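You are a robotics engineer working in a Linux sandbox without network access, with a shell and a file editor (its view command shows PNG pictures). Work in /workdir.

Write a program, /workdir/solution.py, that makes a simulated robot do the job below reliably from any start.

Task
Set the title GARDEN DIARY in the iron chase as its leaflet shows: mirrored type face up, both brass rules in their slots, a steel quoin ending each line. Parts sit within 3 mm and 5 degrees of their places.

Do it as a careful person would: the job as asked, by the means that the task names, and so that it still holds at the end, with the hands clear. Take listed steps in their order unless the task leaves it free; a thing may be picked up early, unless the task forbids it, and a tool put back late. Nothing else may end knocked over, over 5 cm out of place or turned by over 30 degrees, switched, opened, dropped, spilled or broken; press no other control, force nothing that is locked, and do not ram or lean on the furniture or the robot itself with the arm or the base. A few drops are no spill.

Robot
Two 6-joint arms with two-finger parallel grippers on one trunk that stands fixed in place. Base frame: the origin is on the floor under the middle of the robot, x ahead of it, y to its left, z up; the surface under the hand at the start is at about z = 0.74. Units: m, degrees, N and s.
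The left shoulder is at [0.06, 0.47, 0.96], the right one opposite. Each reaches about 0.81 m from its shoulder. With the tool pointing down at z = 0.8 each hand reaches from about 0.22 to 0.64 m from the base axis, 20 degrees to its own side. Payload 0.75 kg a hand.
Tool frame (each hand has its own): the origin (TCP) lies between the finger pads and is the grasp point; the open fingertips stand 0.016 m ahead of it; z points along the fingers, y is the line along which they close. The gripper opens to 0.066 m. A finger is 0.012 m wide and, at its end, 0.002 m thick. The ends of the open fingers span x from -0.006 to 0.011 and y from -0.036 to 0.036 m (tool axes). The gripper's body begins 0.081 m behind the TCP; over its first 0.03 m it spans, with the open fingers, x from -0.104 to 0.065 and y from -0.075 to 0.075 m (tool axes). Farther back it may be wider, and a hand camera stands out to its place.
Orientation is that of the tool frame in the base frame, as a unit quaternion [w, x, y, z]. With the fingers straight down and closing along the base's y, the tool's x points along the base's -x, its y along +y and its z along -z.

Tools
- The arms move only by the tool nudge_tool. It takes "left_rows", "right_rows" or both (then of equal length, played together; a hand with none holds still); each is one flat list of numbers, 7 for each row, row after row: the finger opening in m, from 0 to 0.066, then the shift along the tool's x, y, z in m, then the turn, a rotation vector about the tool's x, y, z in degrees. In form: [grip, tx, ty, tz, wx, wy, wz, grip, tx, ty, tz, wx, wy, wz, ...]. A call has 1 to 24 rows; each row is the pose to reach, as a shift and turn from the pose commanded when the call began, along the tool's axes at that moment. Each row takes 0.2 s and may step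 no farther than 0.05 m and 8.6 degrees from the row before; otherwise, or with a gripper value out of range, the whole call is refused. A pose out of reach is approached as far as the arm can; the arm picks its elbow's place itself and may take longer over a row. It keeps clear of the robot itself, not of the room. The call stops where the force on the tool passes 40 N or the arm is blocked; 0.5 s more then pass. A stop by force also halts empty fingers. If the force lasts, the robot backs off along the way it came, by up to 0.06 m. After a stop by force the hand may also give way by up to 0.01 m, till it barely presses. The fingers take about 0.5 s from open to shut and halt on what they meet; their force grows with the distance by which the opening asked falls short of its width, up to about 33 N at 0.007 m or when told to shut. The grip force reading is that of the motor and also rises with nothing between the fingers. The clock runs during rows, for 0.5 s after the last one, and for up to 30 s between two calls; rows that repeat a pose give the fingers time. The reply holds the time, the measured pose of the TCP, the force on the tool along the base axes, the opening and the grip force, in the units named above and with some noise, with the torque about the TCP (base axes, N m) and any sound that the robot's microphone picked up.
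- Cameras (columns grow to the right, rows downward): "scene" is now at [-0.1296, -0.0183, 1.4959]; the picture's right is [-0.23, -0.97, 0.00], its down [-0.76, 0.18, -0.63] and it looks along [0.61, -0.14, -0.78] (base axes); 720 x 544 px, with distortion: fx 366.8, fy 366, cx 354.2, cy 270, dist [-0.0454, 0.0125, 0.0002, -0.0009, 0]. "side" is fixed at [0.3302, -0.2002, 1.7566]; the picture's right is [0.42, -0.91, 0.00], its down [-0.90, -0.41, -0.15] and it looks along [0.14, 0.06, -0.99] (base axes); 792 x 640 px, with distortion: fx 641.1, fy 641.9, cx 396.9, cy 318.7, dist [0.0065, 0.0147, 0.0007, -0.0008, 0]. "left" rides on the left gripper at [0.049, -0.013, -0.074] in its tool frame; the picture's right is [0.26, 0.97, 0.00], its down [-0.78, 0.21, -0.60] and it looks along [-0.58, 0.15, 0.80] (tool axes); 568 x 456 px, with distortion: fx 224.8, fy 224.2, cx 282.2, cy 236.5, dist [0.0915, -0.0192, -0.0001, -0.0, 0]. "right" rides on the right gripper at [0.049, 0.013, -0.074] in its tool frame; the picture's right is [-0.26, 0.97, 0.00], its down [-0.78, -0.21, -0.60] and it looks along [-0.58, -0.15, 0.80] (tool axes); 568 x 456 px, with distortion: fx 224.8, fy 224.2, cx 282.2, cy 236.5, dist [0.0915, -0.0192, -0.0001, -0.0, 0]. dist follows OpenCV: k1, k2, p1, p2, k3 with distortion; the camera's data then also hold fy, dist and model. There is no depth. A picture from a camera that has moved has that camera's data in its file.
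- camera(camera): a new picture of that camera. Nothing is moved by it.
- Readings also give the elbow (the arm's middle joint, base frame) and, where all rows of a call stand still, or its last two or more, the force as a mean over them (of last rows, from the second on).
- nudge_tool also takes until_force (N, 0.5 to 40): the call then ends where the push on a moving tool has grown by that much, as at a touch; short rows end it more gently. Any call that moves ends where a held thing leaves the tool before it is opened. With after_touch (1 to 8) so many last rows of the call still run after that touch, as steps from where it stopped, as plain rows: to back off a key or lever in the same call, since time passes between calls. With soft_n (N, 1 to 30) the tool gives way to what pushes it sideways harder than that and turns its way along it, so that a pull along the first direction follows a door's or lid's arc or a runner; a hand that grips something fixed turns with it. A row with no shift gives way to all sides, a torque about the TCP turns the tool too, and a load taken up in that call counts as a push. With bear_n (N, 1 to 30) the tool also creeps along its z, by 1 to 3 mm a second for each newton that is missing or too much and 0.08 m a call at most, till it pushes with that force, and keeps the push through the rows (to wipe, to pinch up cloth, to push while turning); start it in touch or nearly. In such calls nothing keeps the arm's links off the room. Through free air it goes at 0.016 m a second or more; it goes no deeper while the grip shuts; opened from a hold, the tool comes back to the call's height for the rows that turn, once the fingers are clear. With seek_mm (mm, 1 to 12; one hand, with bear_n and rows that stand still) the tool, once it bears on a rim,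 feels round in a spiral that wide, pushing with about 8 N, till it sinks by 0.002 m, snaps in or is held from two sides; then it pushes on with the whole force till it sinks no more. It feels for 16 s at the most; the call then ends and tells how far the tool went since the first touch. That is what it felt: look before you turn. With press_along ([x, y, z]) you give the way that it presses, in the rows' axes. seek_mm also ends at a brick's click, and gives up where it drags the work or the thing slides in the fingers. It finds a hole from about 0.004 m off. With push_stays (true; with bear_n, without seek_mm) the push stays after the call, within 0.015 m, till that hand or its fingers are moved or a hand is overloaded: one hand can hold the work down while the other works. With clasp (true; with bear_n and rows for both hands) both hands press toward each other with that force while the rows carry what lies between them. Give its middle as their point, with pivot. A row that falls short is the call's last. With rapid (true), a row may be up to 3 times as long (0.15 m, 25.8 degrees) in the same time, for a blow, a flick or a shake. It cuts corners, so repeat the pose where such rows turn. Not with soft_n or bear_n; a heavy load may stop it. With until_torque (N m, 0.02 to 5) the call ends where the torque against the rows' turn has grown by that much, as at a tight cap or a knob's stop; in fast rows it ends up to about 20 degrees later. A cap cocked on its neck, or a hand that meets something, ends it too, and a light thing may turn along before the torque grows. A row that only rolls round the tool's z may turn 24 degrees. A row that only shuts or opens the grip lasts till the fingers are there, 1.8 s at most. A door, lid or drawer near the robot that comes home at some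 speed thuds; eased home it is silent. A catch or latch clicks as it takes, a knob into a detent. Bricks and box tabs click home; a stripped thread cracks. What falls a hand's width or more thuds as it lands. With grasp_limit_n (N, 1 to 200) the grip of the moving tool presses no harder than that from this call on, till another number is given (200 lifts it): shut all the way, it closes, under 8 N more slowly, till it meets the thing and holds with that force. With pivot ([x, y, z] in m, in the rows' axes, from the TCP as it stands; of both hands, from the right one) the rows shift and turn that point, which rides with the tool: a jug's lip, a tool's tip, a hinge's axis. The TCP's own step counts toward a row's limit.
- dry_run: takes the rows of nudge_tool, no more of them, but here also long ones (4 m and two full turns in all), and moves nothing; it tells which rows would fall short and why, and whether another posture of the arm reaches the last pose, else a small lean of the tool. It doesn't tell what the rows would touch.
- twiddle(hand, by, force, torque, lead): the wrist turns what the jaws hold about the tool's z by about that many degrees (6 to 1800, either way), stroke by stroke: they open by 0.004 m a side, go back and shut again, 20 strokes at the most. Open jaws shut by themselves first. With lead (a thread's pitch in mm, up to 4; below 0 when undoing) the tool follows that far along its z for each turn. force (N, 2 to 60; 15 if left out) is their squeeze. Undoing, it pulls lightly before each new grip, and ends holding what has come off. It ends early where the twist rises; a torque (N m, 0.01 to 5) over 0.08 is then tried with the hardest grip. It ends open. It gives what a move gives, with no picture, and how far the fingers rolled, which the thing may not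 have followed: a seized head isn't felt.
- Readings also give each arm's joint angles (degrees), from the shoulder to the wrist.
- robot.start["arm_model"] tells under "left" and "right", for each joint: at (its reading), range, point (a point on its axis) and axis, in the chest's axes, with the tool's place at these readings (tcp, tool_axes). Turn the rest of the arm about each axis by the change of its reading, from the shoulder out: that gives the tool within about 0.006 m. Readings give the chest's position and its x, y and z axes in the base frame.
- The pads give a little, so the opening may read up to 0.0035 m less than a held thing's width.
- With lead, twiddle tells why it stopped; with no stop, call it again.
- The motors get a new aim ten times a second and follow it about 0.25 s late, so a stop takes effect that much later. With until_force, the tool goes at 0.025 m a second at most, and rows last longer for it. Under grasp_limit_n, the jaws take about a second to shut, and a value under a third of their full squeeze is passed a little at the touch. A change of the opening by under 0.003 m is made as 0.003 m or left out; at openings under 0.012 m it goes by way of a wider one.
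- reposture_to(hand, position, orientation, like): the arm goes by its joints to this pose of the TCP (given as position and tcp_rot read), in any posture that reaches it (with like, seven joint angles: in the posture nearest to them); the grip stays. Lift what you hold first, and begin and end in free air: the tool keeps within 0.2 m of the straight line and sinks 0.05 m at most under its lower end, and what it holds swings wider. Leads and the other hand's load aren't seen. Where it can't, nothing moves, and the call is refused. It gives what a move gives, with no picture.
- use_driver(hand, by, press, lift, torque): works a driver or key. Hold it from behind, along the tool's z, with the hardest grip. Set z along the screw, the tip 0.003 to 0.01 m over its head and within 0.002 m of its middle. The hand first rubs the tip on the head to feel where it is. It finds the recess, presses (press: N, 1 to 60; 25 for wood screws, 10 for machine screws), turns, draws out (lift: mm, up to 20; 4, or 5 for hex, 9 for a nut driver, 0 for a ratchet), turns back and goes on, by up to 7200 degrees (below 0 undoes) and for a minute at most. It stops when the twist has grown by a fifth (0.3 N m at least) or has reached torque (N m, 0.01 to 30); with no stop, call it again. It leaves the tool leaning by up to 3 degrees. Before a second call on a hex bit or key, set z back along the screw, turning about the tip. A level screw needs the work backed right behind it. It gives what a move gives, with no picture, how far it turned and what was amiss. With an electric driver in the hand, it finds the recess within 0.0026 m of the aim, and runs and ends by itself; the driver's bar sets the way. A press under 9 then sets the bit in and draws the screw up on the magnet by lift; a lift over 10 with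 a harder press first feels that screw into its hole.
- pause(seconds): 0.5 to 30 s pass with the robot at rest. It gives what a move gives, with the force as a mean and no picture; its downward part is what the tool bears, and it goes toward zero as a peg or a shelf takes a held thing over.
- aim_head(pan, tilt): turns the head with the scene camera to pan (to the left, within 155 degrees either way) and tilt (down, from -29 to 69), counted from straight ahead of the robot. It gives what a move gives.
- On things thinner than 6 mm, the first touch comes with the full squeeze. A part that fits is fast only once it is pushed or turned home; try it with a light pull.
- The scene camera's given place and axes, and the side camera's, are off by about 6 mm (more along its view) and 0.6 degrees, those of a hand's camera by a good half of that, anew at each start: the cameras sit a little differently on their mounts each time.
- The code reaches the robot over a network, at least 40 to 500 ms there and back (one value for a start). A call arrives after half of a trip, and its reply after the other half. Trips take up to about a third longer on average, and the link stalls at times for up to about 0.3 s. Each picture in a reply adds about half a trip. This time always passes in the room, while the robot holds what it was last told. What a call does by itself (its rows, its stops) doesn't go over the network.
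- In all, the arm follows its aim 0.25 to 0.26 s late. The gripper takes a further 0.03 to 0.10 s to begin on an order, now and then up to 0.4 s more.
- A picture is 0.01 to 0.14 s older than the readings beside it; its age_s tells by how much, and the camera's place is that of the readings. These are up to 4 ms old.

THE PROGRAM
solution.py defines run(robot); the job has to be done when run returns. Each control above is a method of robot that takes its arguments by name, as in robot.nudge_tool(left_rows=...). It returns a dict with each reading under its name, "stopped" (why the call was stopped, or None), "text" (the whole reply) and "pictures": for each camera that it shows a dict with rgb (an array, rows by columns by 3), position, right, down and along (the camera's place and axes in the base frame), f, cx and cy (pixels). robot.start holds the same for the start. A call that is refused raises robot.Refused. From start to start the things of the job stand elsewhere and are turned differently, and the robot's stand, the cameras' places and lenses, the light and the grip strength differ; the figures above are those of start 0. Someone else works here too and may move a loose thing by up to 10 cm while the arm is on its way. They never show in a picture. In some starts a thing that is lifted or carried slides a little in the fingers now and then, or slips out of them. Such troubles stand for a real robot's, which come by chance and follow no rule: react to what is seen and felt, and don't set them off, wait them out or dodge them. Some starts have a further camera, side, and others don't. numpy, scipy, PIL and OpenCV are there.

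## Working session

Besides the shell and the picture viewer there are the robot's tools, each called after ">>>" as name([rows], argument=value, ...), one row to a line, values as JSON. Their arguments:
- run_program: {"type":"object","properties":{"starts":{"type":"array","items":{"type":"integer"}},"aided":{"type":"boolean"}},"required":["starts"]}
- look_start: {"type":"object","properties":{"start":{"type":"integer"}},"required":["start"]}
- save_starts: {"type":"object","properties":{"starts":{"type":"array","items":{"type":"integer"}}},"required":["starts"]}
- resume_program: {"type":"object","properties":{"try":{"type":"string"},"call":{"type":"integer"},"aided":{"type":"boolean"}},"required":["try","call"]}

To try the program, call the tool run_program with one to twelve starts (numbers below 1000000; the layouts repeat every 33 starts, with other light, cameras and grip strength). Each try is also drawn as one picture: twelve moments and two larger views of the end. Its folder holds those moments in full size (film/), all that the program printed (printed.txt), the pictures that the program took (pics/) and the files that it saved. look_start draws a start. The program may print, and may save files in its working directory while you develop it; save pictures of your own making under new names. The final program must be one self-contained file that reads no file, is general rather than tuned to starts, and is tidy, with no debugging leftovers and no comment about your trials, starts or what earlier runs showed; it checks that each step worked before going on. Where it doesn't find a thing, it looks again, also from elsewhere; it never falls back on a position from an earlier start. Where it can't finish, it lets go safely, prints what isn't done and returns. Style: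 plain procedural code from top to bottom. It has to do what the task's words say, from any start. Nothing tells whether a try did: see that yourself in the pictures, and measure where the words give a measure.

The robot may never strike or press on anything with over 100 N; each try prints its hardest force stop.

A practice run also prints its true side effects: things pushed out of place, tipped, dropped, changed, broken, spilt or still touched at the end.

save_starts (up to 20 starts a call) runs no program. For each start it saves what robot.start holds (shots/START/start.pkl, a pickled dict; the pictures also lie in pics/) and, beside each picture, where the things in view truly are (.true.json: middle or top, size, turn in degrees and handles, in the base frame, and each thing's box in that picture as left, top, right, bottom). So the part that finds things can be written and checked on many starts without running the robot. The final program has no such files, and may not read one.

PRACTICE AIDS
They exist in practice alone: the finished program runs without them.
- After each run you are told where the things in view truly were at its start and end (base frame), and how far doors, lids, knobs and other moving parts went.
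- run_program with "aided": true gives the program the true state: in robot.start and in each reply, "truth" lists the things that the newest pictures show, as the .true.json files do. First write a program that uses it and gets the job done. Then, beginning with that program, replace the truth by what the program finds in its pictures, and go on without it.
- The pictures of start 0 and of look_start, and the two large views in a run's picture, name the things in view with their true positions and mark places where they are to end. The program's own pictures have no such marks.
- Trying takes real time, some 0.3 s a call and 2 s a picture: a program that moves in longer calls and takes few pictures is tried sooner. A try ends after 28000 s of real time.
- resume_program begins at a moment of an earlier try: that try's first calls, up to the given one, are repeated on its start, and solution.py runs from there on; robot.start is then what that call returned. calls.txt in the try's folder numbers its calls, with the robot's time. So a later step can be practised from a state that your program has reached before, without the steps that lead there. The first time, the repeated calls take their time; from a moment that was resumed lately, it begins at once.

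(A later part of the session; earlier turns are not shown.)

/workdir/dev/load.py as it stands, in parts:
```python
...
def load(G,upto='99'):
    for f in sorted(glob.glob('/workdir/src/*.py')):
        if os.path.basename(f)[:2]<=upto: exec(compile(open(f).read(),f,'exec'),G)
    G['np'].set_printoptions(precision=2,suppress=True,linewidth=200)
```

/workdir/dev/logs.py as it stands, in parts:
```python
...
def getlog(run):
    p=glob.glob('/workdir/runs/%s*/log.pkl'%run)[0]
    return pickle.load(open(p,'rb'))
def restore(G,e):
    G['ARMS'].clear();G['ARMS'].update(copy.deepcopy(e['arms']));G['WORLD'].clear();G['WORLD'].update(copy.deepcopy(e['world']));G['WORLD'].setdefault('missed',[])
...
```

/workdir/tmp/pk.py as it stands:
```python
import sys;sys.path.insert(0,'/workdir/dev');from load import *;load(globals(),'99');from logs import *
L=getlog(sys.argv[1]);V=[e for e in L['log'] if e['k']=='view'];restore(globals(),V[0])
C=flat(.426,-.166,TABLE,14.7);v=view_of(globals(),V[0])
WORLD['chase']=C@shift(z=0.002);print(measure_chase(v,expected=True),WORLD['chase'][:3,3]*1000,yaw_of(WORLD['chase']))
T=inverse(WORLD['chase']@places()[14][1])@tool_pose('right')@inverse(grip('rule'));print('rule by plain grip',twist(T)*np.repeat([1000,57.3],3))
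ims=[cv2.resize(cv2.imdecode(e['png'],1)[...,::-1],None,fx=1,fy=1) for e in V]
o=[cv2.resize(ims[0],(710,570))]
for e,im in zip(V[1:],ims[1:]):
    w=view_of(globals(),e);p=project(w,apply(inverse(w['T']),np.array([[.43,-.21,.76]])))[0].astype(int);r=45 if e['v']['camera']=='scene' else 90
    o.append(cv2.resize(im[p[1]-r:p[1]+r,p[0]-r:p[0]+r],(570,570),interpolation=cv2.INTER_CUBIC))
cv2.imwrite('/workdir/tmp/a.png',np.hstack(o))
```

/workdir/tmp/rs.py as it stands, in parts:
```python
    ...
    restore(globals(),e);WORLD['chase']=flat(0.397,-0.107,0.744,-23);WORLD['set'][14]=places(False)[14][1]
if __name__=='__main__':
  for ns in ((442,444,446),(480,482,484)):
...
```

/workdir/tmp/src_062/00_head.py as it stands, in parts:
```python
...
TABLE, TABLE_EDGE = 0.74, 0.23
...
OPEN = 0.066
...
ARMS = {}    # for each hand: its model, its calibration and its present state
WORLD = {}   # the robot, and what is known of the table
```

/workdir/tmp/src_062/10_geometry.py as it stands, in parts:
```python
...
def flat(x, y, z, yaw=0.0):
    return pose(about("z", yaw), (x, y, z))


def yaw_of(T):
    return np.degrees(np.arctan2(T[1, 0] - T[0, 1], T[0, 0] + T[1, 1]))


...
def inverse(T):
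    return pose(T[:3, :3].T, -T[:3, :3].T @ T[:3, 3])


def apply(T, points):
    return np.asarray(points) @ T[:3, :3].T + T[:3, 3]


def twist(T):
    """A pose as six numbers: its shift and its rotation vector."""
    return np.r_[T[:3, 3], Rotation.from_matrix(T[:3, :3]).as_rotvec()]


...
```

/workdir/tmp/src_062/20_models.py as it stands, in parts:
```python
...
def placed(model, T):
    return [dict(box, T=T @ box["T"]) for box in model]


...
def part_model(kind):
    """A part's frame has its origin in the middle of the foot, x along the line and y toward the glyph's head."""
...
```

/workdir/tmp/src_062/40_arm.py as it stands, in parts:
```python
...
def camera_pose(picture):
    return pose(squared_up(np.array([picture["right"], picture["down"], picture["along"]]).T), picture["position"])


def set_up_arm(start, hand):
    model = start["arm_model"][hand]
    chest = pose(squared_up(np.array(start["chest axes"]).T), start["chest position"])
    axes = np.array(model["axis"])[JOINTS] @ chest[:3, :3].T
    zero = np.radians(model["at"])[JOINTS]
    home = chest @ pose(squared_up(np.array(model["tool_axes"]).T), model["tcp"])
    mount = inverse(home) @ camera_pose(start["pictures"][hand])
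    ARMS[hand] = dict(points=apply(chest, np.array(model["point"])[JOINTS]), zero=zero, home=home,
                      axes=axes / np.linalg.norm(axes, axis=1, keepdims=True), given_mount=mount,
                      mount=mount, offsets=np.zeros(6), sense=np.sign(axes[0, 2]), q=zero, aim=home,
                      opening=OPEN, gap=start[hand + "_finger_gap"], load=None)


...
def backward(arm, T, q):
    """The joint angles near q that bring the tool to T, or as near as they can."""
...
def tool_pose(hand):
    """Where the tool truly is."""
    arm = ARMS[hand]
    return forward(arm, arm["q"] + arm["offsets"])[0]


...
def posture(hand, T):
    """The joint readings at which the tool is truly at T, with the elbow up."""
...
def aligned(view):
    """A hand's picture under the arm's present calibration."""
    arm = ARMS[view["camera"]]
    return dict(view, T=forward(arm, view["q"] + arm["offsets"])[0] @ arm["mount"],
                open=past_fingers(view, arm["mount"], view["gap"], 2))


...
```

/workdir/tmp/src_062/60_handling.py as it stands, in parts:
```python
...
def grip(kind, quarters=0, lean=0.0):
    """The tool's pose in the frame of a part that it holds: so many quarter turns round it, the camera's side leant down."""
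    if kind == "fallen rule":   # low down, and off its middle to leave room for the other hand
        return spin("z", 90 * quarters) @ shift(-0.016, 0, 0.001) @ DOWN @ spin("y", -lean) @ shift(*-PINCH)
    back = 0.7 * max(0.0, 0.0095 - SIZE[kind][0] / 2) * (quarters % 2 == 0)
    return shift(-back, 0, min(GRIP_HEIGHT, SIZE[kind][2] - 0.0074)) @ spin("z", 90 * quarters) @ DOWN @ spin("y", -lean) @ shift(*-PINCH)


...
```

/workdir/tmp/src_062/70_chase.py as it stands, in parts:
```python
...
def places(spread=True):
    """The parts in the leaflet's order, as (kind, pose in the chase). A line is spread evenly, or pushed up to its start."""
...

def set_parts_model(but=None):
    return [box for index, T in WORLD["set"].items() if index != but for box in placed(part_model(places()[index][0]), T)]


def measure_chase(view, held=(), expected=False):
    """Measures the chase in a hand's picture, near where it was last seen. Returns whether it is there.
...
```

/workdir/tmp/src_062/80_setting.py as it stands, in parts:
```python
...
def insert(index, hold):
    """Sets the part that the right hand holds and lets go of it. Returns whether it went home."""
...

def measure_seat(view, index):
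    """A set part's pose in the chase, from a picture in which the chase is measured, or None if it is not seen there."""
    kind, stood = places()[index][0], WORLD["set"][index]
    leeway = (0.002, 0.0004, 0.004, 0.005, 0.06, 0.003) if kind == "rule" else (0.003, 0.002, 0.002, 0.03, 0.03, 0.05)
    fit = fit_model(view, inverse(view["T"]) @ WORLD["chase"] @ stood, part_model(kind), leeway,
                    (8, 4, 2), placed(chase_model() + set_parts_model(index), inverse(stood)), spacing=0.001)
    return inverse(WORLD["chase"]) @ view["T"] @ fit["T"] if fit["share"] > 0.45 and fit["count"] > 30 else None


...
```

View /workdir/tmp/a.png

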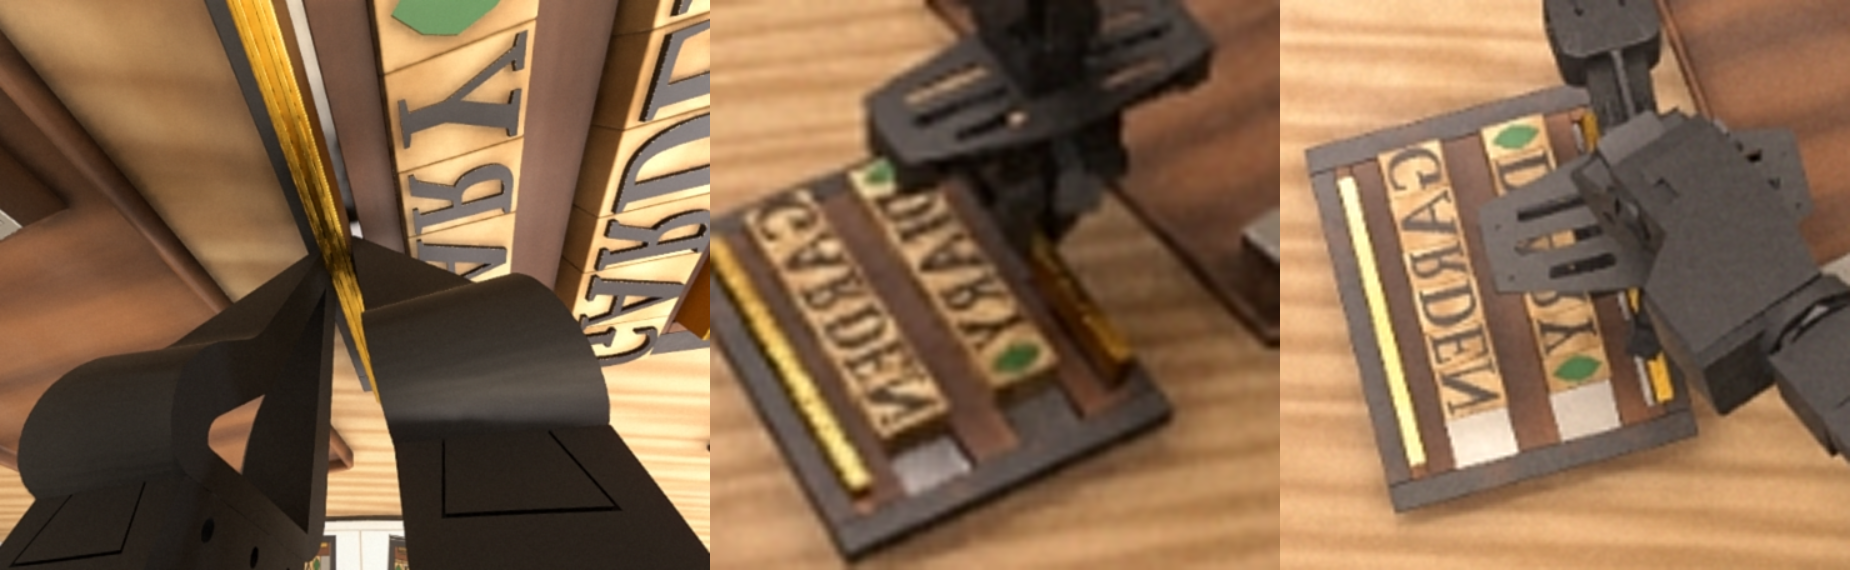

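```bash
cd /workdir && export OPENBLAS_NUM_THREADS=1 && cat > tmp/fs.py <<'P'
import sys;sys.path.insert(0,'/workdir/dev');from load import *;load(globals(),'99');from logs import *
def pic(run,name):
    d=json.load(open('/workdir/runs/%s/pics/%s.json'%(run,name)));cam=name.split('_')[1];rgb=cv2.imread('/workdir/runs/%s/pics/%s.png'%(run,name))[...,::-1].copy()
    v=dict(d,rgb=rgb,image=rgb.astype(np.float32),camera=cam);arm=ARMS[cam]
    T=camera_pose(v)@inverse(arm['given_mount']);v['q']=backward(arm,T,posture(cam,T));arm['q']=v['q'];v['gap']=OPEN
    return v
if __name__=='__main__':
    L=getlog('064_start459');e=[e for e in L['log'] if e['k']=='in' and e['name']=='set_part' and e['a'][0]==15][0];restore(globals(),e)
    print(json.load(open('/workdir/runs/062_start459/pics/413_right.json')).keys())
    _f=fit_model
    def fit_model(*a,**k):
        r=_f(*a,**k);print('    fit share %.2f count %d'%(r['share'],r['count']));return r
    for n in ('413','415'):
        WORLD['chase']=flat(.427,-.168,TABLE+.002,14.5);WORLD['set'][14]=places()[14][1]
        v=aligned(pic('062_start459',n+'_right'));print(n,measure_chase(v,expected=True),WORLD['chase'][:3,3]*1000)
        s=measure_seat(v,14);print(None if s is None else twist(inverse(places()[14][1])@s)*np.repeat([1000,57.3],3))
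    for r in ('064_start459','064_start458','064_start450','060','061'):
        L=getlog(r)['log']
        for i,e in enumerate(L):
            if e['k']=='out' and e['name']=='measure_seat' and e['a'][1] in (13,14): print(r,e['n'],e['a'][1],'%.2f %d'%(L[i-1]['share'],L[i-1]['count']),end='; ')
        print()
P
python tmp/fs.py; python - <<'P'
import cv2,numpy as np
d='/workdir/runs/062_start459/pics/'
ims=[]
for n in ('606','619','692','694','698','703','706','791'):
    im=cv2.resize(cv2.imread(d+n+'_right.png'),(426,342),interpolation=cv2.INTER_AREA);cv2.putText(im,n,(5,16),0,.5,(0,255,0),2);ims.append(im)
cv2.imwrite('/workdir/tmp/a.png',np.vstack([np.hstack(ims[:4]),np.hstack(ims[4:])]))
P
cat src/20_models.py
```

```text
dict_keys(['position', 'right', 'down', 'along', 'f', 'cx', 'cy', 'fy', 'dist', 'model', 'age_s'])
    fit share 0.60 count 224
413 True [ 427.39 -168.52  741.6 ]
    fit share 0.21 count 43
None
    fit share 0.58 count 183
415 True [ 427.42 -167.69  740.91]
    fit share 0.87 count 195
[-0.7   0.38 -4.73 -0.07  0.09  0.04]
064_start459 332 13 0.84 187; 064_start459 361 14 0.89 180; 064_start459 441 13 0.89 179; 064_start459 443 14 0.85 178; 
064_start458 359 13 0.88 181; 064_start458 392 14 0.55 123; 064_start458 477 13 0.78 152; 064_start458 479 14 0.47 100; 
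064_start450 395 13 0.79 162; 064_start450 423 14 0.78 175; 064_start450 498 13 0.81 167; 064_start450 500 14 0.77 173; 
060 382 13 0.82 182; 060 413 13 0.86 183; 060 447 14 0.89 177; 060 489 14 0.89 187; 
061 400 14 0.77 158; 061 433 14 0.77 159; 061 467 14 0.75 154; 
# ---------------------------------------------------------------- models of the things

def block(low, high, colours, relief=None):
    """A box with a top and a side colour; a relief is a box cut to the outline of a glyph."""
    low, high = np.array(low, float), np.array(high, float)
    return dict(T=shift(*(low + high) / 2), half=(high - low) / 2, colours=colours, relief=relief)


def placed(model, T):
    return [dict(box, T=T @ box["T"]) for box in model]


def glyph_outlines(kind):
    return [np.array(loop.split(), float).reshape(-1, 2) * 1e-4 for loop in GLYPHS[kind].split("/")]


@functools.cache
def glyph_stencil(kind):
    """The glyph as a picture of 0.1 mm pixels, indexed by [y, x], its middle at [200, 200]."""
    loops = [np.round(loop * 1e4 + 200).astype(np.int32) for loop in glyph_outlines(kind)]
    return cv2.fillPoly(np.zeros((401, 401), np.uint8), loops, 1)


def part_model(kind):
    """A part's frame has its origin in the middle of the foot, x along the line and y toward the glyph's head."""
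    x, y, z = SIZE[kind]
    body = block([-x / 2, -y / 2, 0], [x / 2, y / 2, z], STEEL if kind in QUOINS else BRASS if kind in RULES else BOXWOOD)
    if kind not in GLYPHS:
        return [body]
    return [body, block([-x / 2, -y / 2, z], [x / 2, y / 2, z + RELIEF], GREEN if kind == "leaf" else INK, kind)]


def chase_model():
    """The chase's frame has its origin on the table under its middle, x along the lines and y toward the first line."""
    model = [block([-INNER[0], -INNER[1], 0], [*INNER, BED], BED_COLOURS),
             block([-INNER[0], -CHANNEL[0], 0], [INNER[0], CHANNEL[0], STRIP], FURNITURE),
             block([INNER[0], -OUTER[1], 0], [*OUTER, FRAME], IRON),
             block([-INNER[0], INNER[1], 0], [INNER[0], OUTER[1], FRAME], IRON),
             block([-INNER[0], CHANNEL[1], 0], [INNER[0], SLOT[0], STRIP], FURNITURE),
             block([SLOT_END, SLOT[0], 0], [INNER[0], SLOT[1], STRIP], FURNITURE),
             block([-INNER[0], SLOT[0], 0], [-SLOT_END, SLOT[1], STRIP], FURNITURE)]
    return model + placed(model[2:], spin("z", 180))


def tray_model():
    return [block([-TRAY[0] / 2, -TRAY[1] / 2, 0], [TRAY[0] / 2, TRAY[1] / 2, TRAY_RIM], (TRAY_COLOUR, TRAY_COLOUR))]


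def cast(eye, directions, model, ground):
    """The colours that rays from the eye meet in a model, and after how many of their lengths."""
    nearest = np.full(len(directions), np.inf)
    colours = np.tile(np.array(ground, float), (len(directions), 1))
    for box in model:
        start, along = apply(inverse(box["T"]), eye), directions @ box["T"][:3, :3] + 1e-12
        middle, reach = -start / along, box["half"] / np.abs(along)
        entries = middle - reach
        entry, leave = entries.max(1), (middle + reach).min(1)
        hit = np.flatnonzero((entry < leave) & (entry > 0) & (entry < nearest))
        side = entries[hit, 2] < entry[hit]
        if box["relief"]:
            depths = np.linspace(entry[hit], leave[hit], 5)
            cells = np.round((start[:2] + depths[..., None] * along[hit, :2]) * 1e4).astype(int) + 200
            inside = glyph_stencil(box["relief"])[cells[..., 1], cells[..., 0]] > 0
            hit, side = hit[inside.any(0)], (side | ~inside[0])[inside.any(0)]
        nearest[hit] = entry[hit]
        top, flank = box["colours"]
        colours[hit] = np.where(side[:, None], flank or 0.7 * np.array(ground), top)
    return colours, nearest


def edge_points(model, spacing):
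    """Points along all edges of a model, and the edges' directions there."""
    points, directions = [], []
    for box in model:
        x, y, z = box["half"]
        loops = glyph_outlines(box["relief"]) if box["relief"] else [np.array([[x, y], [-x, y], [-x, -y], [x, -y]])]
        edges = [([*a, level], [*b, level]) for loop in loops for a, b in zip(loop, np.roll(loop, 1, 0)) for level in (z, -z)]
        if not box["relief"]:
            edges += [([*corner, z], [*corner, -z]) for corner in loops[0]]
        for a, b in apply(box["T"], np.array(edges)):
            length = np.linalg.norm(b - a)
            count = int(length / spacing + 0.3)
            points += [a + (b - a) * (i + 0.5) / count for i in range(count)]
            directions += [(b - a) / length] * count
    return np.array(points), np.array(directions)


# ---------------------------------------------------------------- fitting a model to a picture

PROFILE = 3.0   # pixels on each side of an edge that are compared


def brightness(colours):
    return np.log(colours[..., 0] + 25)


def greyness(colours):
    """High on iron, steel and ink, low on wood."""
    return (colours[..., 2] + 8) / (colours[..., 0] + 8)


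def inkiness(colours):
    """High on a type's relief and low on its body, also where the ink glares or the picture is too bright."""
    return greyness(colours) - colours[..., 0] / 120


def goldenness(colours):
    return (colours[..., 1] - colours[..., 2]) / (colours[..., 1] + 15)


def yellowness(colours):
    """High on brass, also where it glares."""
    return np.maximum(goldenness(colours), (colours[..., 1] - 150) / 130)


def outlined(colours, model):
    """What shows a model's edges best: its colours, or of a metal, which mirrors the room, only the hue."""
    hue = {BRASS: yellowness, STEEL: greyness}.get(model[0]["colours"])
    return colours if hue is None else 300 * np.maximum(hue(colours), 0)[..., None]


def match_edges(view, T, edges, scene, ground, reach):
    """Finds a model's visible edges within reach pixels of where the pose T (in the camera's frame) puts them.

    Returns the indices of the points sought, which of them were found, their pixels and the edges' normals there."""
    points, directions = edges
    seen = apply(T, points)
    pixels = project(view, seen)
    along = project(view, apply(T, points + 1e-4 * directions)) - pixels
    along /= np.linalg.norm(along, axis=1, keepdims=True) + 1e-12
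    normals = np.c_[-along[:, 1], along[:, 0]]
    back = inverse(T)

    def across(keep, offsets):
        return pixels[keep, None] + np.asarray(offsets)[None, :, None] * normals[keep, None]

    def expected(keep, offsets):
        colours, depths = cast(back[:3, 3], rays(view, across(keep, offsets)) @ back[:3, :3].T, scene, ground)
        return outlined(colours.reshape(len(keep), -1, 3), scene), depths.reshape(len(keep), -1)

    keep = np.flatnonzero((seen[:, 2] > 0.02) & (np.hypot(seen[:, 0], seen[:, 1]) < 1.7 * seen[:, 2]))
    if len(keep):
        keep = keep[sample(view["open"], across(keep, [-PROFILE - 1, 0, PROFILE + 1])).min(1) > 0]
    if len(keep):
        colours, depths = expected(keep, [-0.35, 0.35])
        keep = keep[(np.ptp(colours, axis=1).max(1) > 25) & (depths.max(1) > seen[keep, 2] - 0.002)]
    if not len(keep):
        return keep, keep > 0, pixels[:0], normals[:0]
    wanted = expected(keep, np.arange(-PROFILE - 2, PROFILE + 2.01, 0.25) + 1e-3)[0]
    wanted = np.sqrt(gaussian_filter1d(wanted ** 2, 4.0, axis=1))[:, 8:-8:2].transpose(0, 2, 1)
    wanted -= wanted.mean(2, keepdims=True)
    line = across(keep, np.arange(-PROFILE - reach, PROFILE + reach + 0.01, 0.5))
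    real = outlined(sum(sample(view["image"], line + side * along[keep, None]) for side in (-1, 0, 1)) / 3, scene)
    real = np.lib.stride_tricks.sliding_window_view(real, wanted.shape[2], axis=1)
    real = real - real.mean(3, keepdims=True)
    strength = np.sqrt((wanted ** 2).sum((1, 2)))[:, None] + 1e-6
    score = np.einsum("kscw,kcw->ks", real, wanted) / strength / np.sqrt((real ** 2).sum((2, 3)) + (0.15 * strength) ** 2)
    best = score[:, 1:-1].argmax(1) + 1
    before, peak, after = (score[np.arange(len(keep)), best + i] for i in (-1, 0, 1))
    offset = (best + np.clip(0.5 * (before - after) / np.minimum(before - 2 * peak + after, -1e-9), -1, 1)) * 0.5 - reach
    good = (peak > 0.75) & (peak >= before) & (peak >= after)
    return keep, good, (pixels[keep] + offset[:, None] * normals[keep])[good], normals[keep][good]


def fit_model(view, guess, model, leeway, reaches, around=(), ground=TABLE_COLOUR, spacing=0.0015):
    """Refines a model's pose in the camera's frame; leeway is how far the guess may be off, as a twist.

    Returns the pose with its information matrix, the visible points of the edges, and which and how many of them agree."""
    edges, T = edge_points(model, spacing), guess
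    prior = np.diag(1 / np.square(leeway))
    for reach in reaches:
        sought, agree, pixels, normals = match_edges(view, T, edges, [*model, *around], ground, reach)
        points = edges[0][sought[agree]]
        if len(points) < 8:
            T, agree, information = guess, agree & False, np.zeros((6, 6))
            break

        def misses(T):
            return ((project(view, apply(T, points)) - pixels) * normals).sum(1)

        for _ in range(5):
            miss = misses(T)
            slope = np.stack([(misses(T @ untwist(step)) - miss) / 1e-5 for step in np.eye(6) * 1e-5], 1)
            spread = max(0.6, 0.4 * (reach - 1), 1.5 * np.median(np.abs(miss)))
            weight = 1 / (1 + (miss / spread) ** 2) ** 2 / spread ** 2
            information = slope.T @ (slope * weight[:, None])
            T = T @ untwist(-np.linalg.solve(information + prior, slope.T @ (weight * miss) + prior @ twist(inverse(guess) @ T)))
        agree[agree] = np.abs(misses(T)) < 0.8
    return dict(T=T, information=information, points=edges[0][sought], directions=edges[1][sought], agree=agree,
                count=int(agree.sum()), share=agree.sum() / max(1, len(agree)))


def share_of(fit, chosen):
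    """The share of some of a fit's points that agree; a handful counts for little."""
    return fit["agree"][chosen].sum() / (chosen.sum() + 2)
```

View /workdir/tmp/a.png

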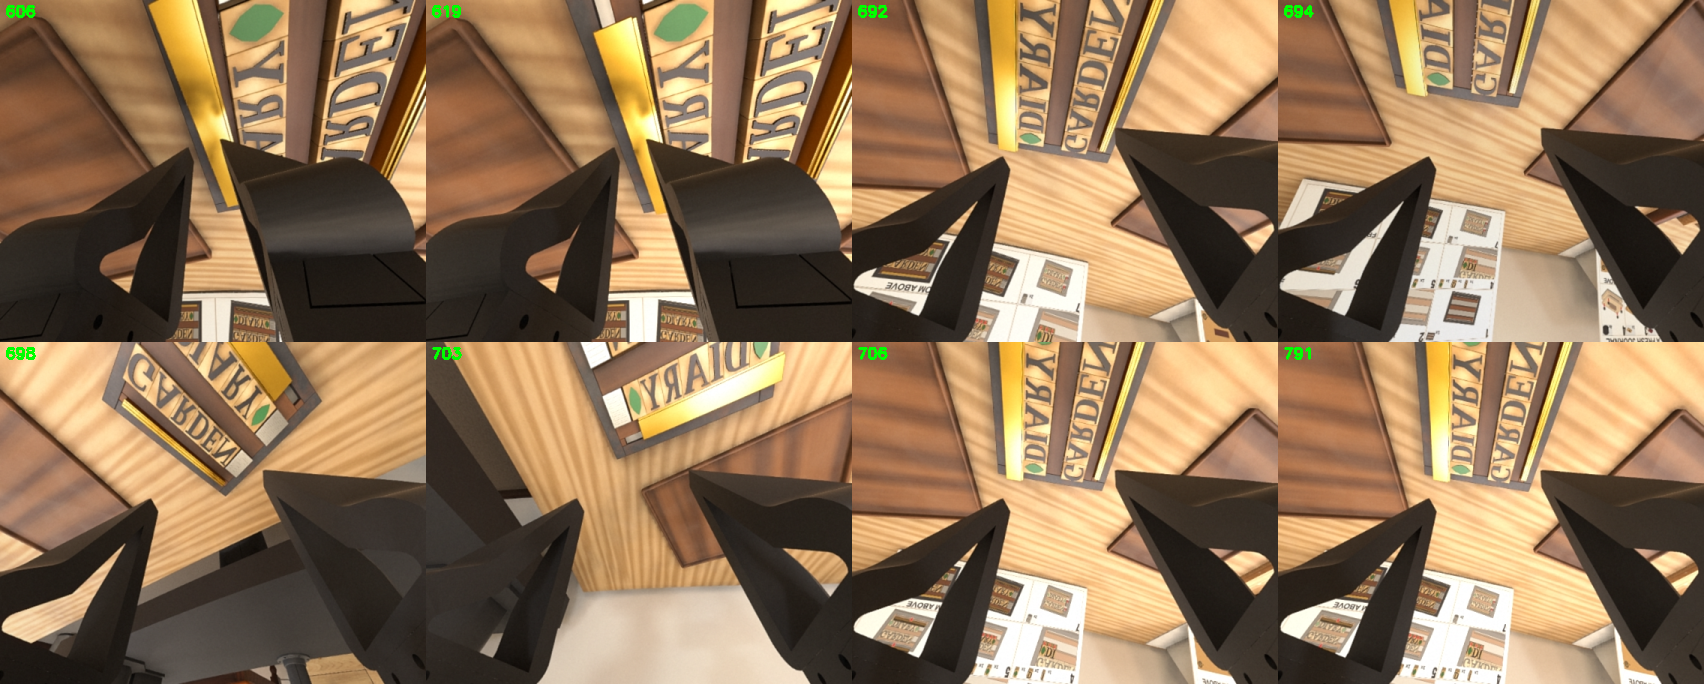

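```bash
cd /workdir && export OPENBLAS_NUM_THREADS=1 && python dev/tr.py 064_start450 252 318 mf | cut -c1-150 | grep -v "search\|^.*fit chase" | head -120
```

```text
253   mv r 5 [274  -2 788] err [-2.  -0.1  0.8] [-0.3  0.   0.5] gap 49.9
254 VIEW right
    fit A 0.07 15 [-0.8 -0.9 -0.2 -0.  -0.  -1.7]
    fit A 0.65 136 [-0.5 -0.8  1.3  0.3  0.2 -1.3]
    fit I 0.38 55 [ 0.   0.9  0.6  0.1 -0.1  0.9]
    fit Y 0.29 52 [ 1.5 -0.8  3.1  0.   0.   2.1]
    fit I 0.06 9 [-1.7  0.9  0.  -0.   0.  -1.8]
255   mv r 1 [269  -1 778] err [ 1.1 -0.7 -0.8] [-0.1  0.1 -0.1] gap 49.9
256   mv r 7 [269  -1 754] err [ 0.9 -1.3 -1.1] [-0.2  0.1 -0. ] gap 49.9
256 < settle True
257   mv r 0 [270  -2 752] err [0. 0. 0.] [0. 0. 0.] gap 30.8
257 < pick (3.0,0.0,27.7|0.0 ln179.9)
257 < fetch (3.0,0.0,27.7|0.0 ln179.9)
257 > insert 9 (3.0,0.0,27.7|0.0 ln179.9)
260   mv r 5 [ 418 -187  794] err [ 0.8 -1.6 -2.6] [ 0.2 -0.  -0.1] gap 30.8
261 VIEW right
    fit A 0.67 151 [ 0.3 -0.1  2.5 -0.1 -1.   0.1]
    fit A 0.75 169 [-0.2  0.2  3.6  0.  -1.6 -0. ]
261 < held [-0.2  0.   3.6  0.  -1.6  0. ]
261 < chase True (443.4,-184.1,742.3|-97.6 ln0.4)
262   mv r 7 [ 417 -188  772] err [-0.2 -0.9 -0.2] [ 0.2  0.  -0.4] gap 30.8
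262 < settle True
264   mv r 6 [ 414 -197  753] err [0.4 1.7 6.1] [ 0.4 -0.2  0.2] gap 30.8
265   mv r 5 [ 417 -188  790] err [-1.4  2.   0.2] [ 0.1 -0.1  0.3] gap 30.8
266 VIEW right
    fit A 0.66 148 [-0.2  0.3  0.4  0.  -0.3 -0.1]
    fit A 0.67 151 [ 0.4  0.2  0.1  0.  -1.4 -0.1]
266 < held [-0.2  0.   0.4  0.  -0.3  0. ]
266 < chase True (443.3,-184.6,742.2|-97.6 ln0.4)
267   mv r 7 [ 417 -189  772] err [ 0.7 -1.4  1.1] [ 0.1 -0.3 -0.4] gap 30.8
268   mv r 7 [ 417 -189  772] err [-0.6  2.2  0.5] [-0.1  0.1  0.3] gap 30.8
269   mv r 7 [ 417 -189  772] err [-0.  -1.3 -0. ] [0.1 0.1 0.2] gap 30.8
269 < settle True
271   mv r 6 [ 414 -198  753] err [1.  2.3 6.5] [ 0.2 -0.   0.1] gap 30.8
272   mv r 5 [ 417 -189  790] err [-0.2  0.4 -1.5] [-0.  -0.   0.1] gap 30.8
273 VIEW right
    fit A 0.66 150 [ 0.2  0.3  0.1  0.  -0.5 -0.1]
    fit A 0.67 152 [ 0.7  0.2 -0.2  0.1 -1.4 -0.1]
273 < held [ 0.2  0.   0.1  0.  -0.5  0. ]
273 < chase True (443.5,-184.1,742.3|-97.6 ln0.4)
274   mv r 7 [ 418 -188  772] err [ 0.7 -0.8  0.6] [-0.1 -0.1 -0.3] gap 30.8
274 < settle True
276   mv r 6 [ 414 -197  753] err [0.9 2.7 6.5] [ 0.5 -0.1  0.2] gap 30.8
277   mv r 5 [ 418 -188  790] err [-0.6  2.  -1.7] [-0.2  0.1  0. ] gap 30.8
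278 VIEW right
    fit A 0.65 148 [-0.1  0.3 -0.   0.   0.3 -0.1]
    fit A 0.74 165 [-0.6  0.2 -0.1  0.   2.  -0. ]
278 < held [-0.6  0.  -0.1  0.   2.   0. ]
278 < chase True (443.3,-184.1,742.4|-97.6 ln0.4)
279   mv r 7 [ 417 -188  772] err [-2.1 -0.9 -0.6] [-0.2  0.2  0.1] gap 30.8
280   mv r 7 [ 417 -188  772] err [0.7 1.7 2. ] [ 0.3 -0.2 -0.1] gap 30.8
281   mv r 7 [ 417 -188  772] err [ 0.7 -0.4 -0.5] [ 0.1 -0.1 -0.1] gap 30.8
281 < settle True
283   mv r 6 [ 414 -197  753] err [1.  1.6 6.1] [ 0.2 -0.1  0.2] gap 30.8
284   mv r 5 [ 417 -188  790] err [-0.3  0.8  0.7] [-0.1  0.   0.3] gap 30.8
285 VIEW right
    fit A 0.72 160 [-0.1  0.2  0.4  0.  -0.6 -0. ]
    fit A 0.70 157 [ 0.7  0.2 -0.3  0.  -1.6 -0.1]
285 < held [-0.1  0.   0.4  0.  -0.6  0. ]
285 < chase True (443.4,-184.0,742.2|-97.6 ln0.4)
286   mv r 7 [ 417 -188  771] err [ 2.2 -0.9  0.4] [ 0.1 -0.1 -0.3] gap 30.8
287   mv r 7 [ 417 -188  771] err [-0.  -0.6  0.2] [-0.1  0.2 -0. ] gap 30.8
287 < settle True
289   mv r 6 [ 414 -197  752] err [0.6 2.2 6.9] [ 0.6 -0.4 -0. ] gap 30.8
290   mv r 5 [ 417 -188  789] err [ 0.1 -0.6 -1.4] [-0.1 -0.2  0.1] gap 30.8
291 VIEW right
    fit A 0.69 153 [ 0.2  0.1 -0.6  0.   0.7  0. ]
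    fit A 0.69 153 [-0.4  0.1 -0.   0.   1.4  0.1]
291 < held [ 0.2  0.  -0.6  0.   0.7  0. ]
291 < chase True (443.1,-184.3,742.3|-97.7 ln0.4)
292   mv r 7 [ 417 -188  772] err [1.3 0.5 0.7] [ 0.1 -0.1 -0.2] gap 30.8
292 < settle True
294   mv r 6 [ 414 -197  753] err [0.6 1.8 6.2] [ 0.4 -0.1  0.2] gap 30.8
294 < insert False
294 > put_down right A
295   mv r 5 [ 364 -330  782] err [ 1.8 -2.8  0.7] [-0.  -0.1  0.3] gap 30.8
296   mv r 1 [ 364 -330  746] err [0.1 1.  3.3] [ 0.2 -0.1 -0.4] gap 30.8
297   mv r 1 [ 364 -329  749] err [-2.   0.9 -2.1] [-0.1  0.2  0.1] gap 48.0
298   mv r 1 [ 364 -329  808] err [-0.9  1.1  0.7] [-0.1  0.5  0.4] gap 48.0
298 < put_down A(365.2,-329.0,740.0|-0.4 ln0.0)
299   mv r 5 [ 475 -171  867] err [-2.5  2.  -0.4] [-0.2  0.5  0.3] gap 48.0
300 VIEW right
300 < chase True (443.1,-184.7,742.0|-97.6 ln0.6)
300 < chase True (443.1,-184.7,742.0|-97.6 ln0.6)
300 < find_chase None
300 > draw_chase_near
300 < draw_chase_near None
300 > fetch A
300 > pick right A(365.2,-329.0,740.0|-0.4 ln0.0) ln0 plain
301   mv r 5 [ 365 -329  788] err [ 1.3 -0.3 -2.3] [-0.1 -0.4 -0.5] gap 51.1
302 VIEW right
    fit A 0.84 174 [-0.7  0.3 -0.6  0.1  0.3 -0.1]
    fit A 0.84 174 [ 1.3  0.3 -0.6  0.1  0.3 -0.6]
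    fit I 0.33 49 [ 0.  -0.8  1.8 -0.  -0.1  2.2]
303   mv r 1 [ 365 -329  777] err [-0.4  0.6  0.1] [ 0.2 -0.   0.2] gap 51.1
304   mv r 7 [ 365 -329  753] err [-0.2  0.3 -0.1] [ 0.2 -0.2  0.1] gap 51.1
304 < settle True
305   mv r 0 [ 363 -328  752] err [0. 0. 0.] [0. 0. 0.] gap 30.8
305 < pick (3.8,0.0,28.8|0.0 ln179.8)
305 < fetch (3.8,0.0,28.8|0.0 ln179.8)
305 > insert 9 (3.8,0.0,28.8|0.0 ln179.8)
306   mv r 5 [ 416 -189  794] err [-0.6  1.1 -0.3] [-0.1  0.2  0. ] gap 30.8
307 VIEW right
    fit A 0.71 164 [ 0.7  0.   1.1  0.  -0.4 -0.1]
    fit A 0.79 182 [ 0.1  0.2  2.1  0.  -0.5 -0. ]
307 < held [ 0.1  0.   2.1  0.  -0.5  0. ]
307 < chase True (443.4,-184.3,742.5|-97.6 ln0.4)
308   mv r 7 [ 417 -188  775] err [-0.2 -1.4 -0.3] [0.  0.1 0.2] gap 30.8
308 < settle True
310   mv r 6 [ 414 -197  756] err [0.2 2.7 3.2] [ 0.3  0.  -0.2] gap 30.8
311   mv r 1 [ 414 -195  759] err [ 1.7 -0.4  0. ] [ 0.1 -0.1 -0.2] gap 41.0
312   mv r 1 [ 414 -195  799] err [ 0.3 -0.   0.2] [-0.1  0.1 -0.2] gap 41.0
312 < insert True
313 VIEW right
313 < chase True (443.4,-184.4,741.8|-97.6 ln0.3)
    fit A 0.93 331 [-0.6 -0.  -1.5 -0.1  1.2 -0.5]
313 < measure_seat (14.9,-27.5,4.5|-0.5 ln1.2)
313 < check_seat True
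313 < set_part None
313 > set_part 10
```

```bash
cd /workdir && export OPENBLAS_NUM_THREADS=1 && ls runs/*/log.pkl | sed 's/runs\///;s/\/log.pkl//' | awk -F_ '$1>=45' | tr '\n' ' '; echo; python tmp/ri.py 045 048 051 2>&1 | cut -c1-600; cat tmp/ri2.py; cat tmp/stroke_body.py
```

```text
045_start400 045_start401 045_start402 045_start403 045_start404 045_start405 045_start406 045_start407 045_start408 045_start409 045_start410 045_start411 048_start414 048_start432 049_start432 051_start440 051_start441 052_start441 053_start441 054_start441 055_start441 056_start441 057_start441 058_start432 059_start441 060_start440 061_start441 064_start450 064_start458 064_start459 065_start459 
045 400 yaw  -4 [13@333 u0.1 z-2.9 p-0.3 r52] seen u-0.3 z-1.8 p1.3; [14@361 u1.2 z-3.0 p-0.2 r44] seen u-0.3 z-3.0 p-0.4;
045 401 yaw -95 [13@331 u-0.6 z-2.1 p-0.1 r51] seen u0.0 z-2.2 p1.0; [14@360 u0.0 z-2.7 p-0.2 r42] seen u-0.2 z-2.7 p0.1;
045 402 yaw -96 [13@376 u-0.4 z-0.7 p-0.0 r52] seen u-0.1 z-1.8 p1.4; [14@424 u1.0 z-0.2 p0.0 r44] seen u0.1 z-2.7 p0.2;
045 403 yaw-100 [13@360 u-0.2 z-1.7 p-0.1 r50] seen u0.0 z-1.7 p1.8; [14@392 u0.7 z-2.2 p-0.3 r44] seen u0.1 z-2.6 p1.0;
045 404 yaw 180 [13@331 u-0.4 z-2.9 p-0.2 r42] seen u-0.6 z-1.9 p1.4; [14@368 u-1.0 z-2.3 p0.1 r51] seen u-0.5 z-3.3 p0.0;
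045 405 yaw-100 [13@344 u-0.0 z-2.3 p-0.2 r52] seen u0.8 z-2.5 p1.2; [14@375 u0.3 z-2.7 p-0.1 r43] seen u-0.1 z-2.7 p0.1;
045 406 yaw -87 [13@343 u-3.7 z5.0 p0.5 r51] [13@352 u-1.1 z-0.9 p-0.0 r51] seen u0.1 z-1.6 p1.3; [14@389 u-0.0 z-1.7 p-0.1 r42] seen u-0.4 z-2.6 p1.2;
045 407 yaw-169 [13@413 u0.3 z-2.7 p-0.3 r45] seen u-0.5 z-1.9 p1.1; [14@452 u1.1 z-2.7 p-0.1 r53] seen u-0.5 z-2.8 p0.3;
045 408 yaw 163 [13@358 u-1.0 z-1.3 p0.2 r43] seen u0.1 z-0.7 p-0.7; [14@394 u-1.2 z-1.7 p0.1 r53] seen u-1.0 z-2.3 p0.9;
045 409 yaw  88 [13@353 u-0.7 z-4.0 p0.1 r43] seen u0.2 z-2.9 p0.2; [14@385 u-0.0 z-2.9 p0.2 r53] seen u-0.5 z-2.3 p0.7;
045 410 yaw-178 [13@358 u0.0 z-3.0 p-0.0 r44] seen u0.1 z-2.1 p-0.1; [14@393 u-1.0 z-2.1 p-0.0 r51] seen u-0.8 z-3.1 p-0.3;
045 411 yaw -96 [13@338 u0.3 z-2.0 p-0.0 r52] seen u-0.7 z-2.5 p1.5; [14@371 u-0.5 z-0.1 p-0.2 r43] seen u-0.5 z-3.4 p0.0;
048 414 yaw   9 [13@356 u8.2 z-1.1 p-0.8 r52] [13@365 u8.3 z-1.8 p-1.0 r52] [13@375 u8.1 z-1.8 p-0.7 r52] [13@384 u8.3 z-1.5 p-0.9 r51] [13@392 u6.9 z-2.0 p-0.7 r51] [13@401 u6.8 z-2.7 p-0.5 r50] [13@423 u0.1 z-3.7 p-0.0 r49] seen u-0.3 z-3.3 p0.4; [14@451 u0.3 z-3.1 p0.1 r42] seen u-0.1 z-2.2 p-0.4;
048 432 yaw -11 [13@365 u0.4 z-2.2 p-0.2 r57] seen u-0.5 z-2.5 p1.0; [14@397 u-1.4 z-3.5 p0.1 r47] seen u0.2 z-3.7 p-1.7;
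051 440 yaw-169 [13@375 u0.6 z-2.3 p-0.5 r46] seen u-0.5 z-1.9 p0.9; [14@412 u-3.0 z4.2 p0.5 r54] [14@427 u-1.3 z-1.1 p-0.0 r53] seen u-1.8 z-2.6 p-0.4;
051 441 yaw 156 [13@351 u0.2 z-2.8 p0.4 r42] seen u0.3 z-1.2 p-1.1; [14@388 u-1.0 z8.7 p0.8 r53] [14@404 u-1.8 z8.9 p0.7 r54] [14@419 u-1.4 z7.7 p0.7 r53] [14@445 u-1.8 z9.3 p0.8 r53] [14@460 u-0.9 z8.1 p0.6 r53] [14@475 u-0.1 z7.4 p0.5 r53] [14@500 u0.1 z4.1 p0.1 r53] [14@509 u0.3 z2.8 p0.2 r53] [14@525 u-0.2 z3.9 p0.4 r53] [14@534 u-0.4 z3.9 p0.3 r53] [14@561 u-1.3 z-1.8 p0.4 r53] seen u-0.7 z-3.2 p0.5;
# rule strokes: lateral place (toward the wall +) of the rule's foot at the start and after each call of the stroke
import sys;sys.path.insert(0,'/workdir/dev');from load import *;load(globals(),'99');from logs import *
for r in sorted(x for a in sys.argv[1:] for x in glob.glob('/workdir/runs/%s*'%a)):
    r=os.path.basename(r)
    try: L=getlog(r)['log']
    except Exception: continue
    idx=None;C=None;calls=[];prev=None
    for e in L:
        if e['k']=='in' and e['name']=='insert': idx,hold=e['a'][0],e['a'][1];ARMS.update(e['arms'])
        if e['k']=='out' and e.get('chase') is not None: C=e['chase']
        if e['k']=='call': calls.append(e)
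        if e['k']=='move':
            if idx in (13,14) and len(e["targets"]) in (9,12):
                seat=C@places()[idx][1];side=shoulder_side(seat);arm=ARMS['right'];s=''
                Ts=[prev['T']]
                for c in calls:
                    take_readings(c['r']);Ts.append(tool_pose('right'))
                for T in Ts:
                    P=inverse(seat)@T@inverse(hold);t=twist(P);tip=apply(P,(0.075,0,0))
                    s+=' (w%5.1f tip%5.1f z%5.1f)'%(side*t[1]*1e3,side*tip[1]*1e3,t[2]*1e3)
                rr,b=from_shoulder('right',seat[:3,3])
                print(r[:3],r[9:],idx,'%4d'%e['n'],'r%.2f'%rr,'ang%4.0f'%abs(wrap(yaw_of(seat)-b,180)),'outer' if side*places()[idx][1][1,3]>0 else 'inner',s,'FAIL'*bool(t[2]>0.002))
            prev=e;calls=[]
        if e['k']=='out' and e['name']=='insert': idx=None
_V = dict(
 old=((10, 3.5, 4, 10, 4), (10, 3.5, -4, 10, 4), (10, -5, -5, 10, 4), (10, -4, -9, 4, 4), (-10, -3, -9, 4, 4),
      (-10, -3, -10, 4, 0), (-10, 0, -14, 0, 0), (11, 0, -14, 0, 0), (-9, 0, -14, 0, 0), (1, 0, -12, 0, 0)),
 deep=((10, 4, 4, 10, 4), (10, 4, -8, 10, 4), (10, -8, -9, 10, 4), (10, -6, -11, 4, 4), (-10, -5, -11, 3, 4),
      (-10, -4, -12, 2, 0), (-10, -2, -15, 0, 0), (11, -2, -15, 0, 0), (-9, -2, -15, 0, 0), (1, 0, -12, 0, 0)),
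)
_V.update(globals().get('_MORE', {}))
_BIAS = [0, 0, 0, 1]
def _poses(index, steps):
    kind, place = places(spread=False)[index]
    seat = WORLD["chase"] @ place; side = shoulder_side(seat) * _BIAS[3]
    corner = np.array(SIZE[kind]) * (0.5, 0.5 * side, 0)
    return [seat @ shift(*corner + (-end / 1000, -side * (wall + _BIAS[1]) / 1000, STRIP - BED + (height + _BIAS[2]) / 1000))
            @ spin("z", side * (sum(yaw) + _BIAS[0])) @ spin("x", -side * roll) @ spin("y", pitch) @ shift(*-corner) for end, wall, height, roll, pitch, *yaw in steps]
def _where(index, hold):
    seat = WORLD['chase'] @ places()[index][1]; side = shoulder_side(seat); P = inverse(seat) @ tool_pose('right') @ inverse(hold)
    tip = apply(P, (0.075, side * 0.004, 0)) - (0.075, side * 0.004, 0); t = twist(P)
    return '%.0f,%.1f,%.1f|p%.1f' % (tip[0] * 1e3, side * tip[1] * 1e3, tip[2] * 1e3, np.degrees(t[4])), t[2], t[0]
def run(robot):
    ARMS.update(_ST['arms']); WORLD.update(_ST['world']); WORLD.update(robot=robot); index = _INDEX
    try:
        if globals().get('_LOST'): look_for_missing('rule', 'right'); print('found', robot.n, len(known('rule')))
        for name in _ORDER:
            name, _BIAS[:] = (name, (0, 0, 0)) if isinstance(name, str) else (name[0], name[1:])
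            hold = fetch('rule'); held = placed(part_model('rule'), inverse(hold))
            if not (travel('right', shift(z=0.018) @ way_in(index)[0] @ shift(x=-0.025) @ hold) and laden('right')):
                look_for_missing('rule', 'right'); continue
            measure_chase(look('right'), placed(held, tool_pose('right')), True)
            first, *rest = (T @ hold for T in _poses(index, _V[name]))
            ok = settle('right', first, 0.0015); out = [_where(index, hold)[0]]
            if not laden('right'):
                look_for_missing('rule', 'right'); continue
            for part in ([[T] for T in rest] if _STEPWISE else [rest]):
                move('right', *part, stride=0.002, dwell=0 if _STEPWISE else 1); out.append(_where(index, hold)[0])
            _, z, u = _where(index, hold); res = 'HIGH'
            if z < 0.002:
                let_go('rule'); WORLD['set'][index] = places()[index][1]
                res = 'ok' if check_seat(index) else 'UNSEATED'
                print(robot.n, name, *_BIAS, res, *out); take_out(index)
            else:
                print(robot.n, name, *_BIAS, res, *out); put_down('right', 'rule', hold); find_chase()
    except Trouble as t: print('TROUBLE', t)
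    clear_hands()
```

>>> resume_program(try="062_start459", call=358)

```text
start 459: the program ran to its end; ended at 821 s after 3 calls; force stops 0; side effects: rule is still touched; picture: runs/066_start459/film.png
truly, at the start (base frame, m): iron chase middle [0.504, -0.097, 0.748], turned 15.0 degrees; letter g type middle [0.447, 0.122, 0.756], turned -98.0 degrees; letter a type middle [0.491, -0.319, 0.756], turned -75.0 degrees; letter r type middle [0.511, 0.064, 0.756], turned -100.0 degrees; letter d type middle [0.573, -0.346, 0.756], turned -64.0 degrees; letter e type middle [0.382, 0.181, 0.756], turned -90.0 degrees; letter n type middle [0.446, -0.394, 0.756], turned -70.0 degrees; leaf ornament middle [0.465, -0.444, 0.756], turned -76.0 degrees; letter d type middle [0.376, 0.073, 0.756], turned -94.0 degrees; letter i type middle [0.554, -0.295, 0.756], turned -65.0 degrees; letter a type middle [0.45, 0.176, 0.756], turned -92.0 degrees; letter r type middle [0.529, -0.42, 0.756], turned -71.0 degrees; letter y type middle [0.379, 0.127, 0.756], turned -94.0 degrees; leaf ornament middle [0.51, -0.37, 0.756], turned -71.0 degrees; brass rule middle [0.567, -0.459, 0.756], turned 21.0 degrees; steel quoin middle [0.443, 0.069, 0.755], turned -98.0 degrees
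truly, at the end (base frame, m): iron chase middle [0.426, -0.166, 0.748], turned 14.0 degrees; letter g type middle [0.486, -0.122, 0.758], turned 14.0 degrees; letter a type middle [0.461, -0.128, 0.758], turned 14.0 degrees; letter r type middle [0.424, -0.194, 0.758], turned 14.0 degrees; letter d type middle [0.418, -0.14, 0.758], turned 14.0 degrees; letter e type middle [0.397, -0.145, 0.758], turned 14.0 degrees; letter n type middle [0.376, -0.15, 0.758], turned 14.0 degrees; leaf ornament middle [0.504, -0.174, 0.758], turned 15.0 degrees; letter d type middle [0.484, -0.179, 0.758], turned 15.0 degrees; letter i type middle [0.467, -0.183, 0.758], turned 15.0 degrees; letter a type middle [0.447, -0.188, 0.758], turned 15.0 degrees; letter r type middle [0.438, -0.134, 0.758], turned 14.0 degrees; letter y type middle [0.404, -0.2, 0.758], turned 14.0 degrees; leaf ornament middle [0.385, -0.204, 0.758], turned 14.0 degrees; brass rule middle [0.41, -0.105, 0.758], turned -165.0 degrees; steel quoin middle [0.444, 0.069, 0.755], turned -98.0 degrees
{'right_force': [6.6, 3.6, -0.7], 'right_mean force': [6.14, 3.09, -0.22], 'right_finger_gap': 0.0076, 'right_gripper_force': 22.6}
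[[-0.97 -0.25  0.01  0.45]
 [-0.25  0.97 -0.   -0.23]
 [-0.01 -0.01 -1.    0.78]
 [ 0.    0.    0.    1.  ]]
calls 343 pics 3 real 3 cpu 0
```

```bash
cd /workdir && export OPENBLAS_NUM_THREADS=1 && python tmp/pk.py 066; cat > tmp/fs2.py <<'P'
exec(open('/workdir/tmp/fs.py').read().split("if __name__")[0])
L=getlog('064_start459');e=[e for e in L['log'] if e['k']=='in' and e['name']=='set_part' and e['a'][0]==14][0];restore(globals(),e)
_f=fit_model
def fit_model(*a,**k):
    r=_f(*a,**k);print('    fit share %.2f count %d'%(r['share'],r['count']),end=' ');return r
for n in ('354','360','374','393','403','413','415'):
    WORLD['chase']=flat(.427,-.168,TABLE+.002,14.5)
    v=pic('062_start459',n+'_right');v['gap']=0.0076 if n in('393','403','360') else OPEN;v=aligned(v)
    held=placed(part_model('rule'),tool_pose('right')@inverse(grip('rule'))) if v['gap']<.01 else ()
    print(n,measure_chase(v,held,expected=True),WORLD['chase'][:3,3]*1000,yaw_of(WORLD['chase']),twist(inverse(flat(.427,-.168,TABLE+.002,14.5))@WORLD['chase'])*np.repeat([1000,57.3],3), 'slot',apply(inverse(flat(.427,-.168,TABLE+.002,14.5))@WORLD['chase']@places()[14][1],np.array([[.075,0,.01],[-.075,0,.01]])).ravel()*1000)
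for r in ('065','066'):
    V=[e for e in getlog(r)['log'] if e['k']=='view'][0];ARMS['right']['q']=V['arms']['right']['q']
    print(r,twist(inverse(flat(.427,-.168,TABLE+.002,14.5)@places()[14][1])@tool_pose('right')@inverse(grip('rule')))*np.repeat([1000,57.3],3))
P
python tmp/fs2.py
```

```text
True [ 426.68 -168.79  740.76] 14.317829195852735
rule by plain grip [ 3.91 -1.95  5.11 -0.31 -0.16  0.04]
    fit share 0.59 count 20 354 False [ 427. -168.  742.] 14.500000000000002 [0. 0. 0. 0. 0. 0.] slot [ 75.   -62.45  16.   -75.   -62.45  16.  ]
    fit share 0.63 count 130 360 True [ 426.41 -169.1   742.39] 14.74435617919715 [-0.85 -0.92  0.39  0.5   0.19  0.24] slot [ 74.47 -63.19  15.59 -75.53 -63.83  16.08]
    fit share 0.77 count 370 374 True [ 427.28 -168.75  741.71] 14.273459595472628 [ 0.09 -0.8  -0.29  0.21 -0.36 -0.23] slot [ 74.74 -63.6   15.95 -75.26 -63.01  15.02]
    fit share 0.56 count 141 393 True [ 427.31 -169.23  742.27] 14.22558909600745 [-0.   -1.27  0.27 -0.43 -0.22 -0.27] slot [ 74.63 -63.96  17.02 -75.36 -63.24  16.44]
    fit share 0.53 count 126 403 True [ 428.64 -172.03  745.41] 14.3464680443277 [ 0.58 -4.32  3.41 -0.39  0.06 -0.15] slot [ 75.43 -66.86  19.75 -74.57 -66.45  19.92]
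    fit share 0.53 count 229 413 True [ 427.36 -168.53  741.64] 13.991275594103033 [ 0.21 -0.6  -0.36 -0.39 -0.39 -0.51] slot [ 74.55 -63.6   16.57 -75.45 -62.27  15.55]
    fit share 0.43 count 184 415 True [ 427.43 -167.69  740.91] 14.352097651394164 [ 0.49  0.19 -1.09 -0.18 -0.38 -0.15] slot [ 75.22 -62.4   15.6  -74.77 -62.02  14.61]
065 [ 2.46 -3.52  2.92 -0.04 -0.12 -0.14]
066 [ 3.16 -2.64  3.9  -0.33 -0.35 -0.14]
```

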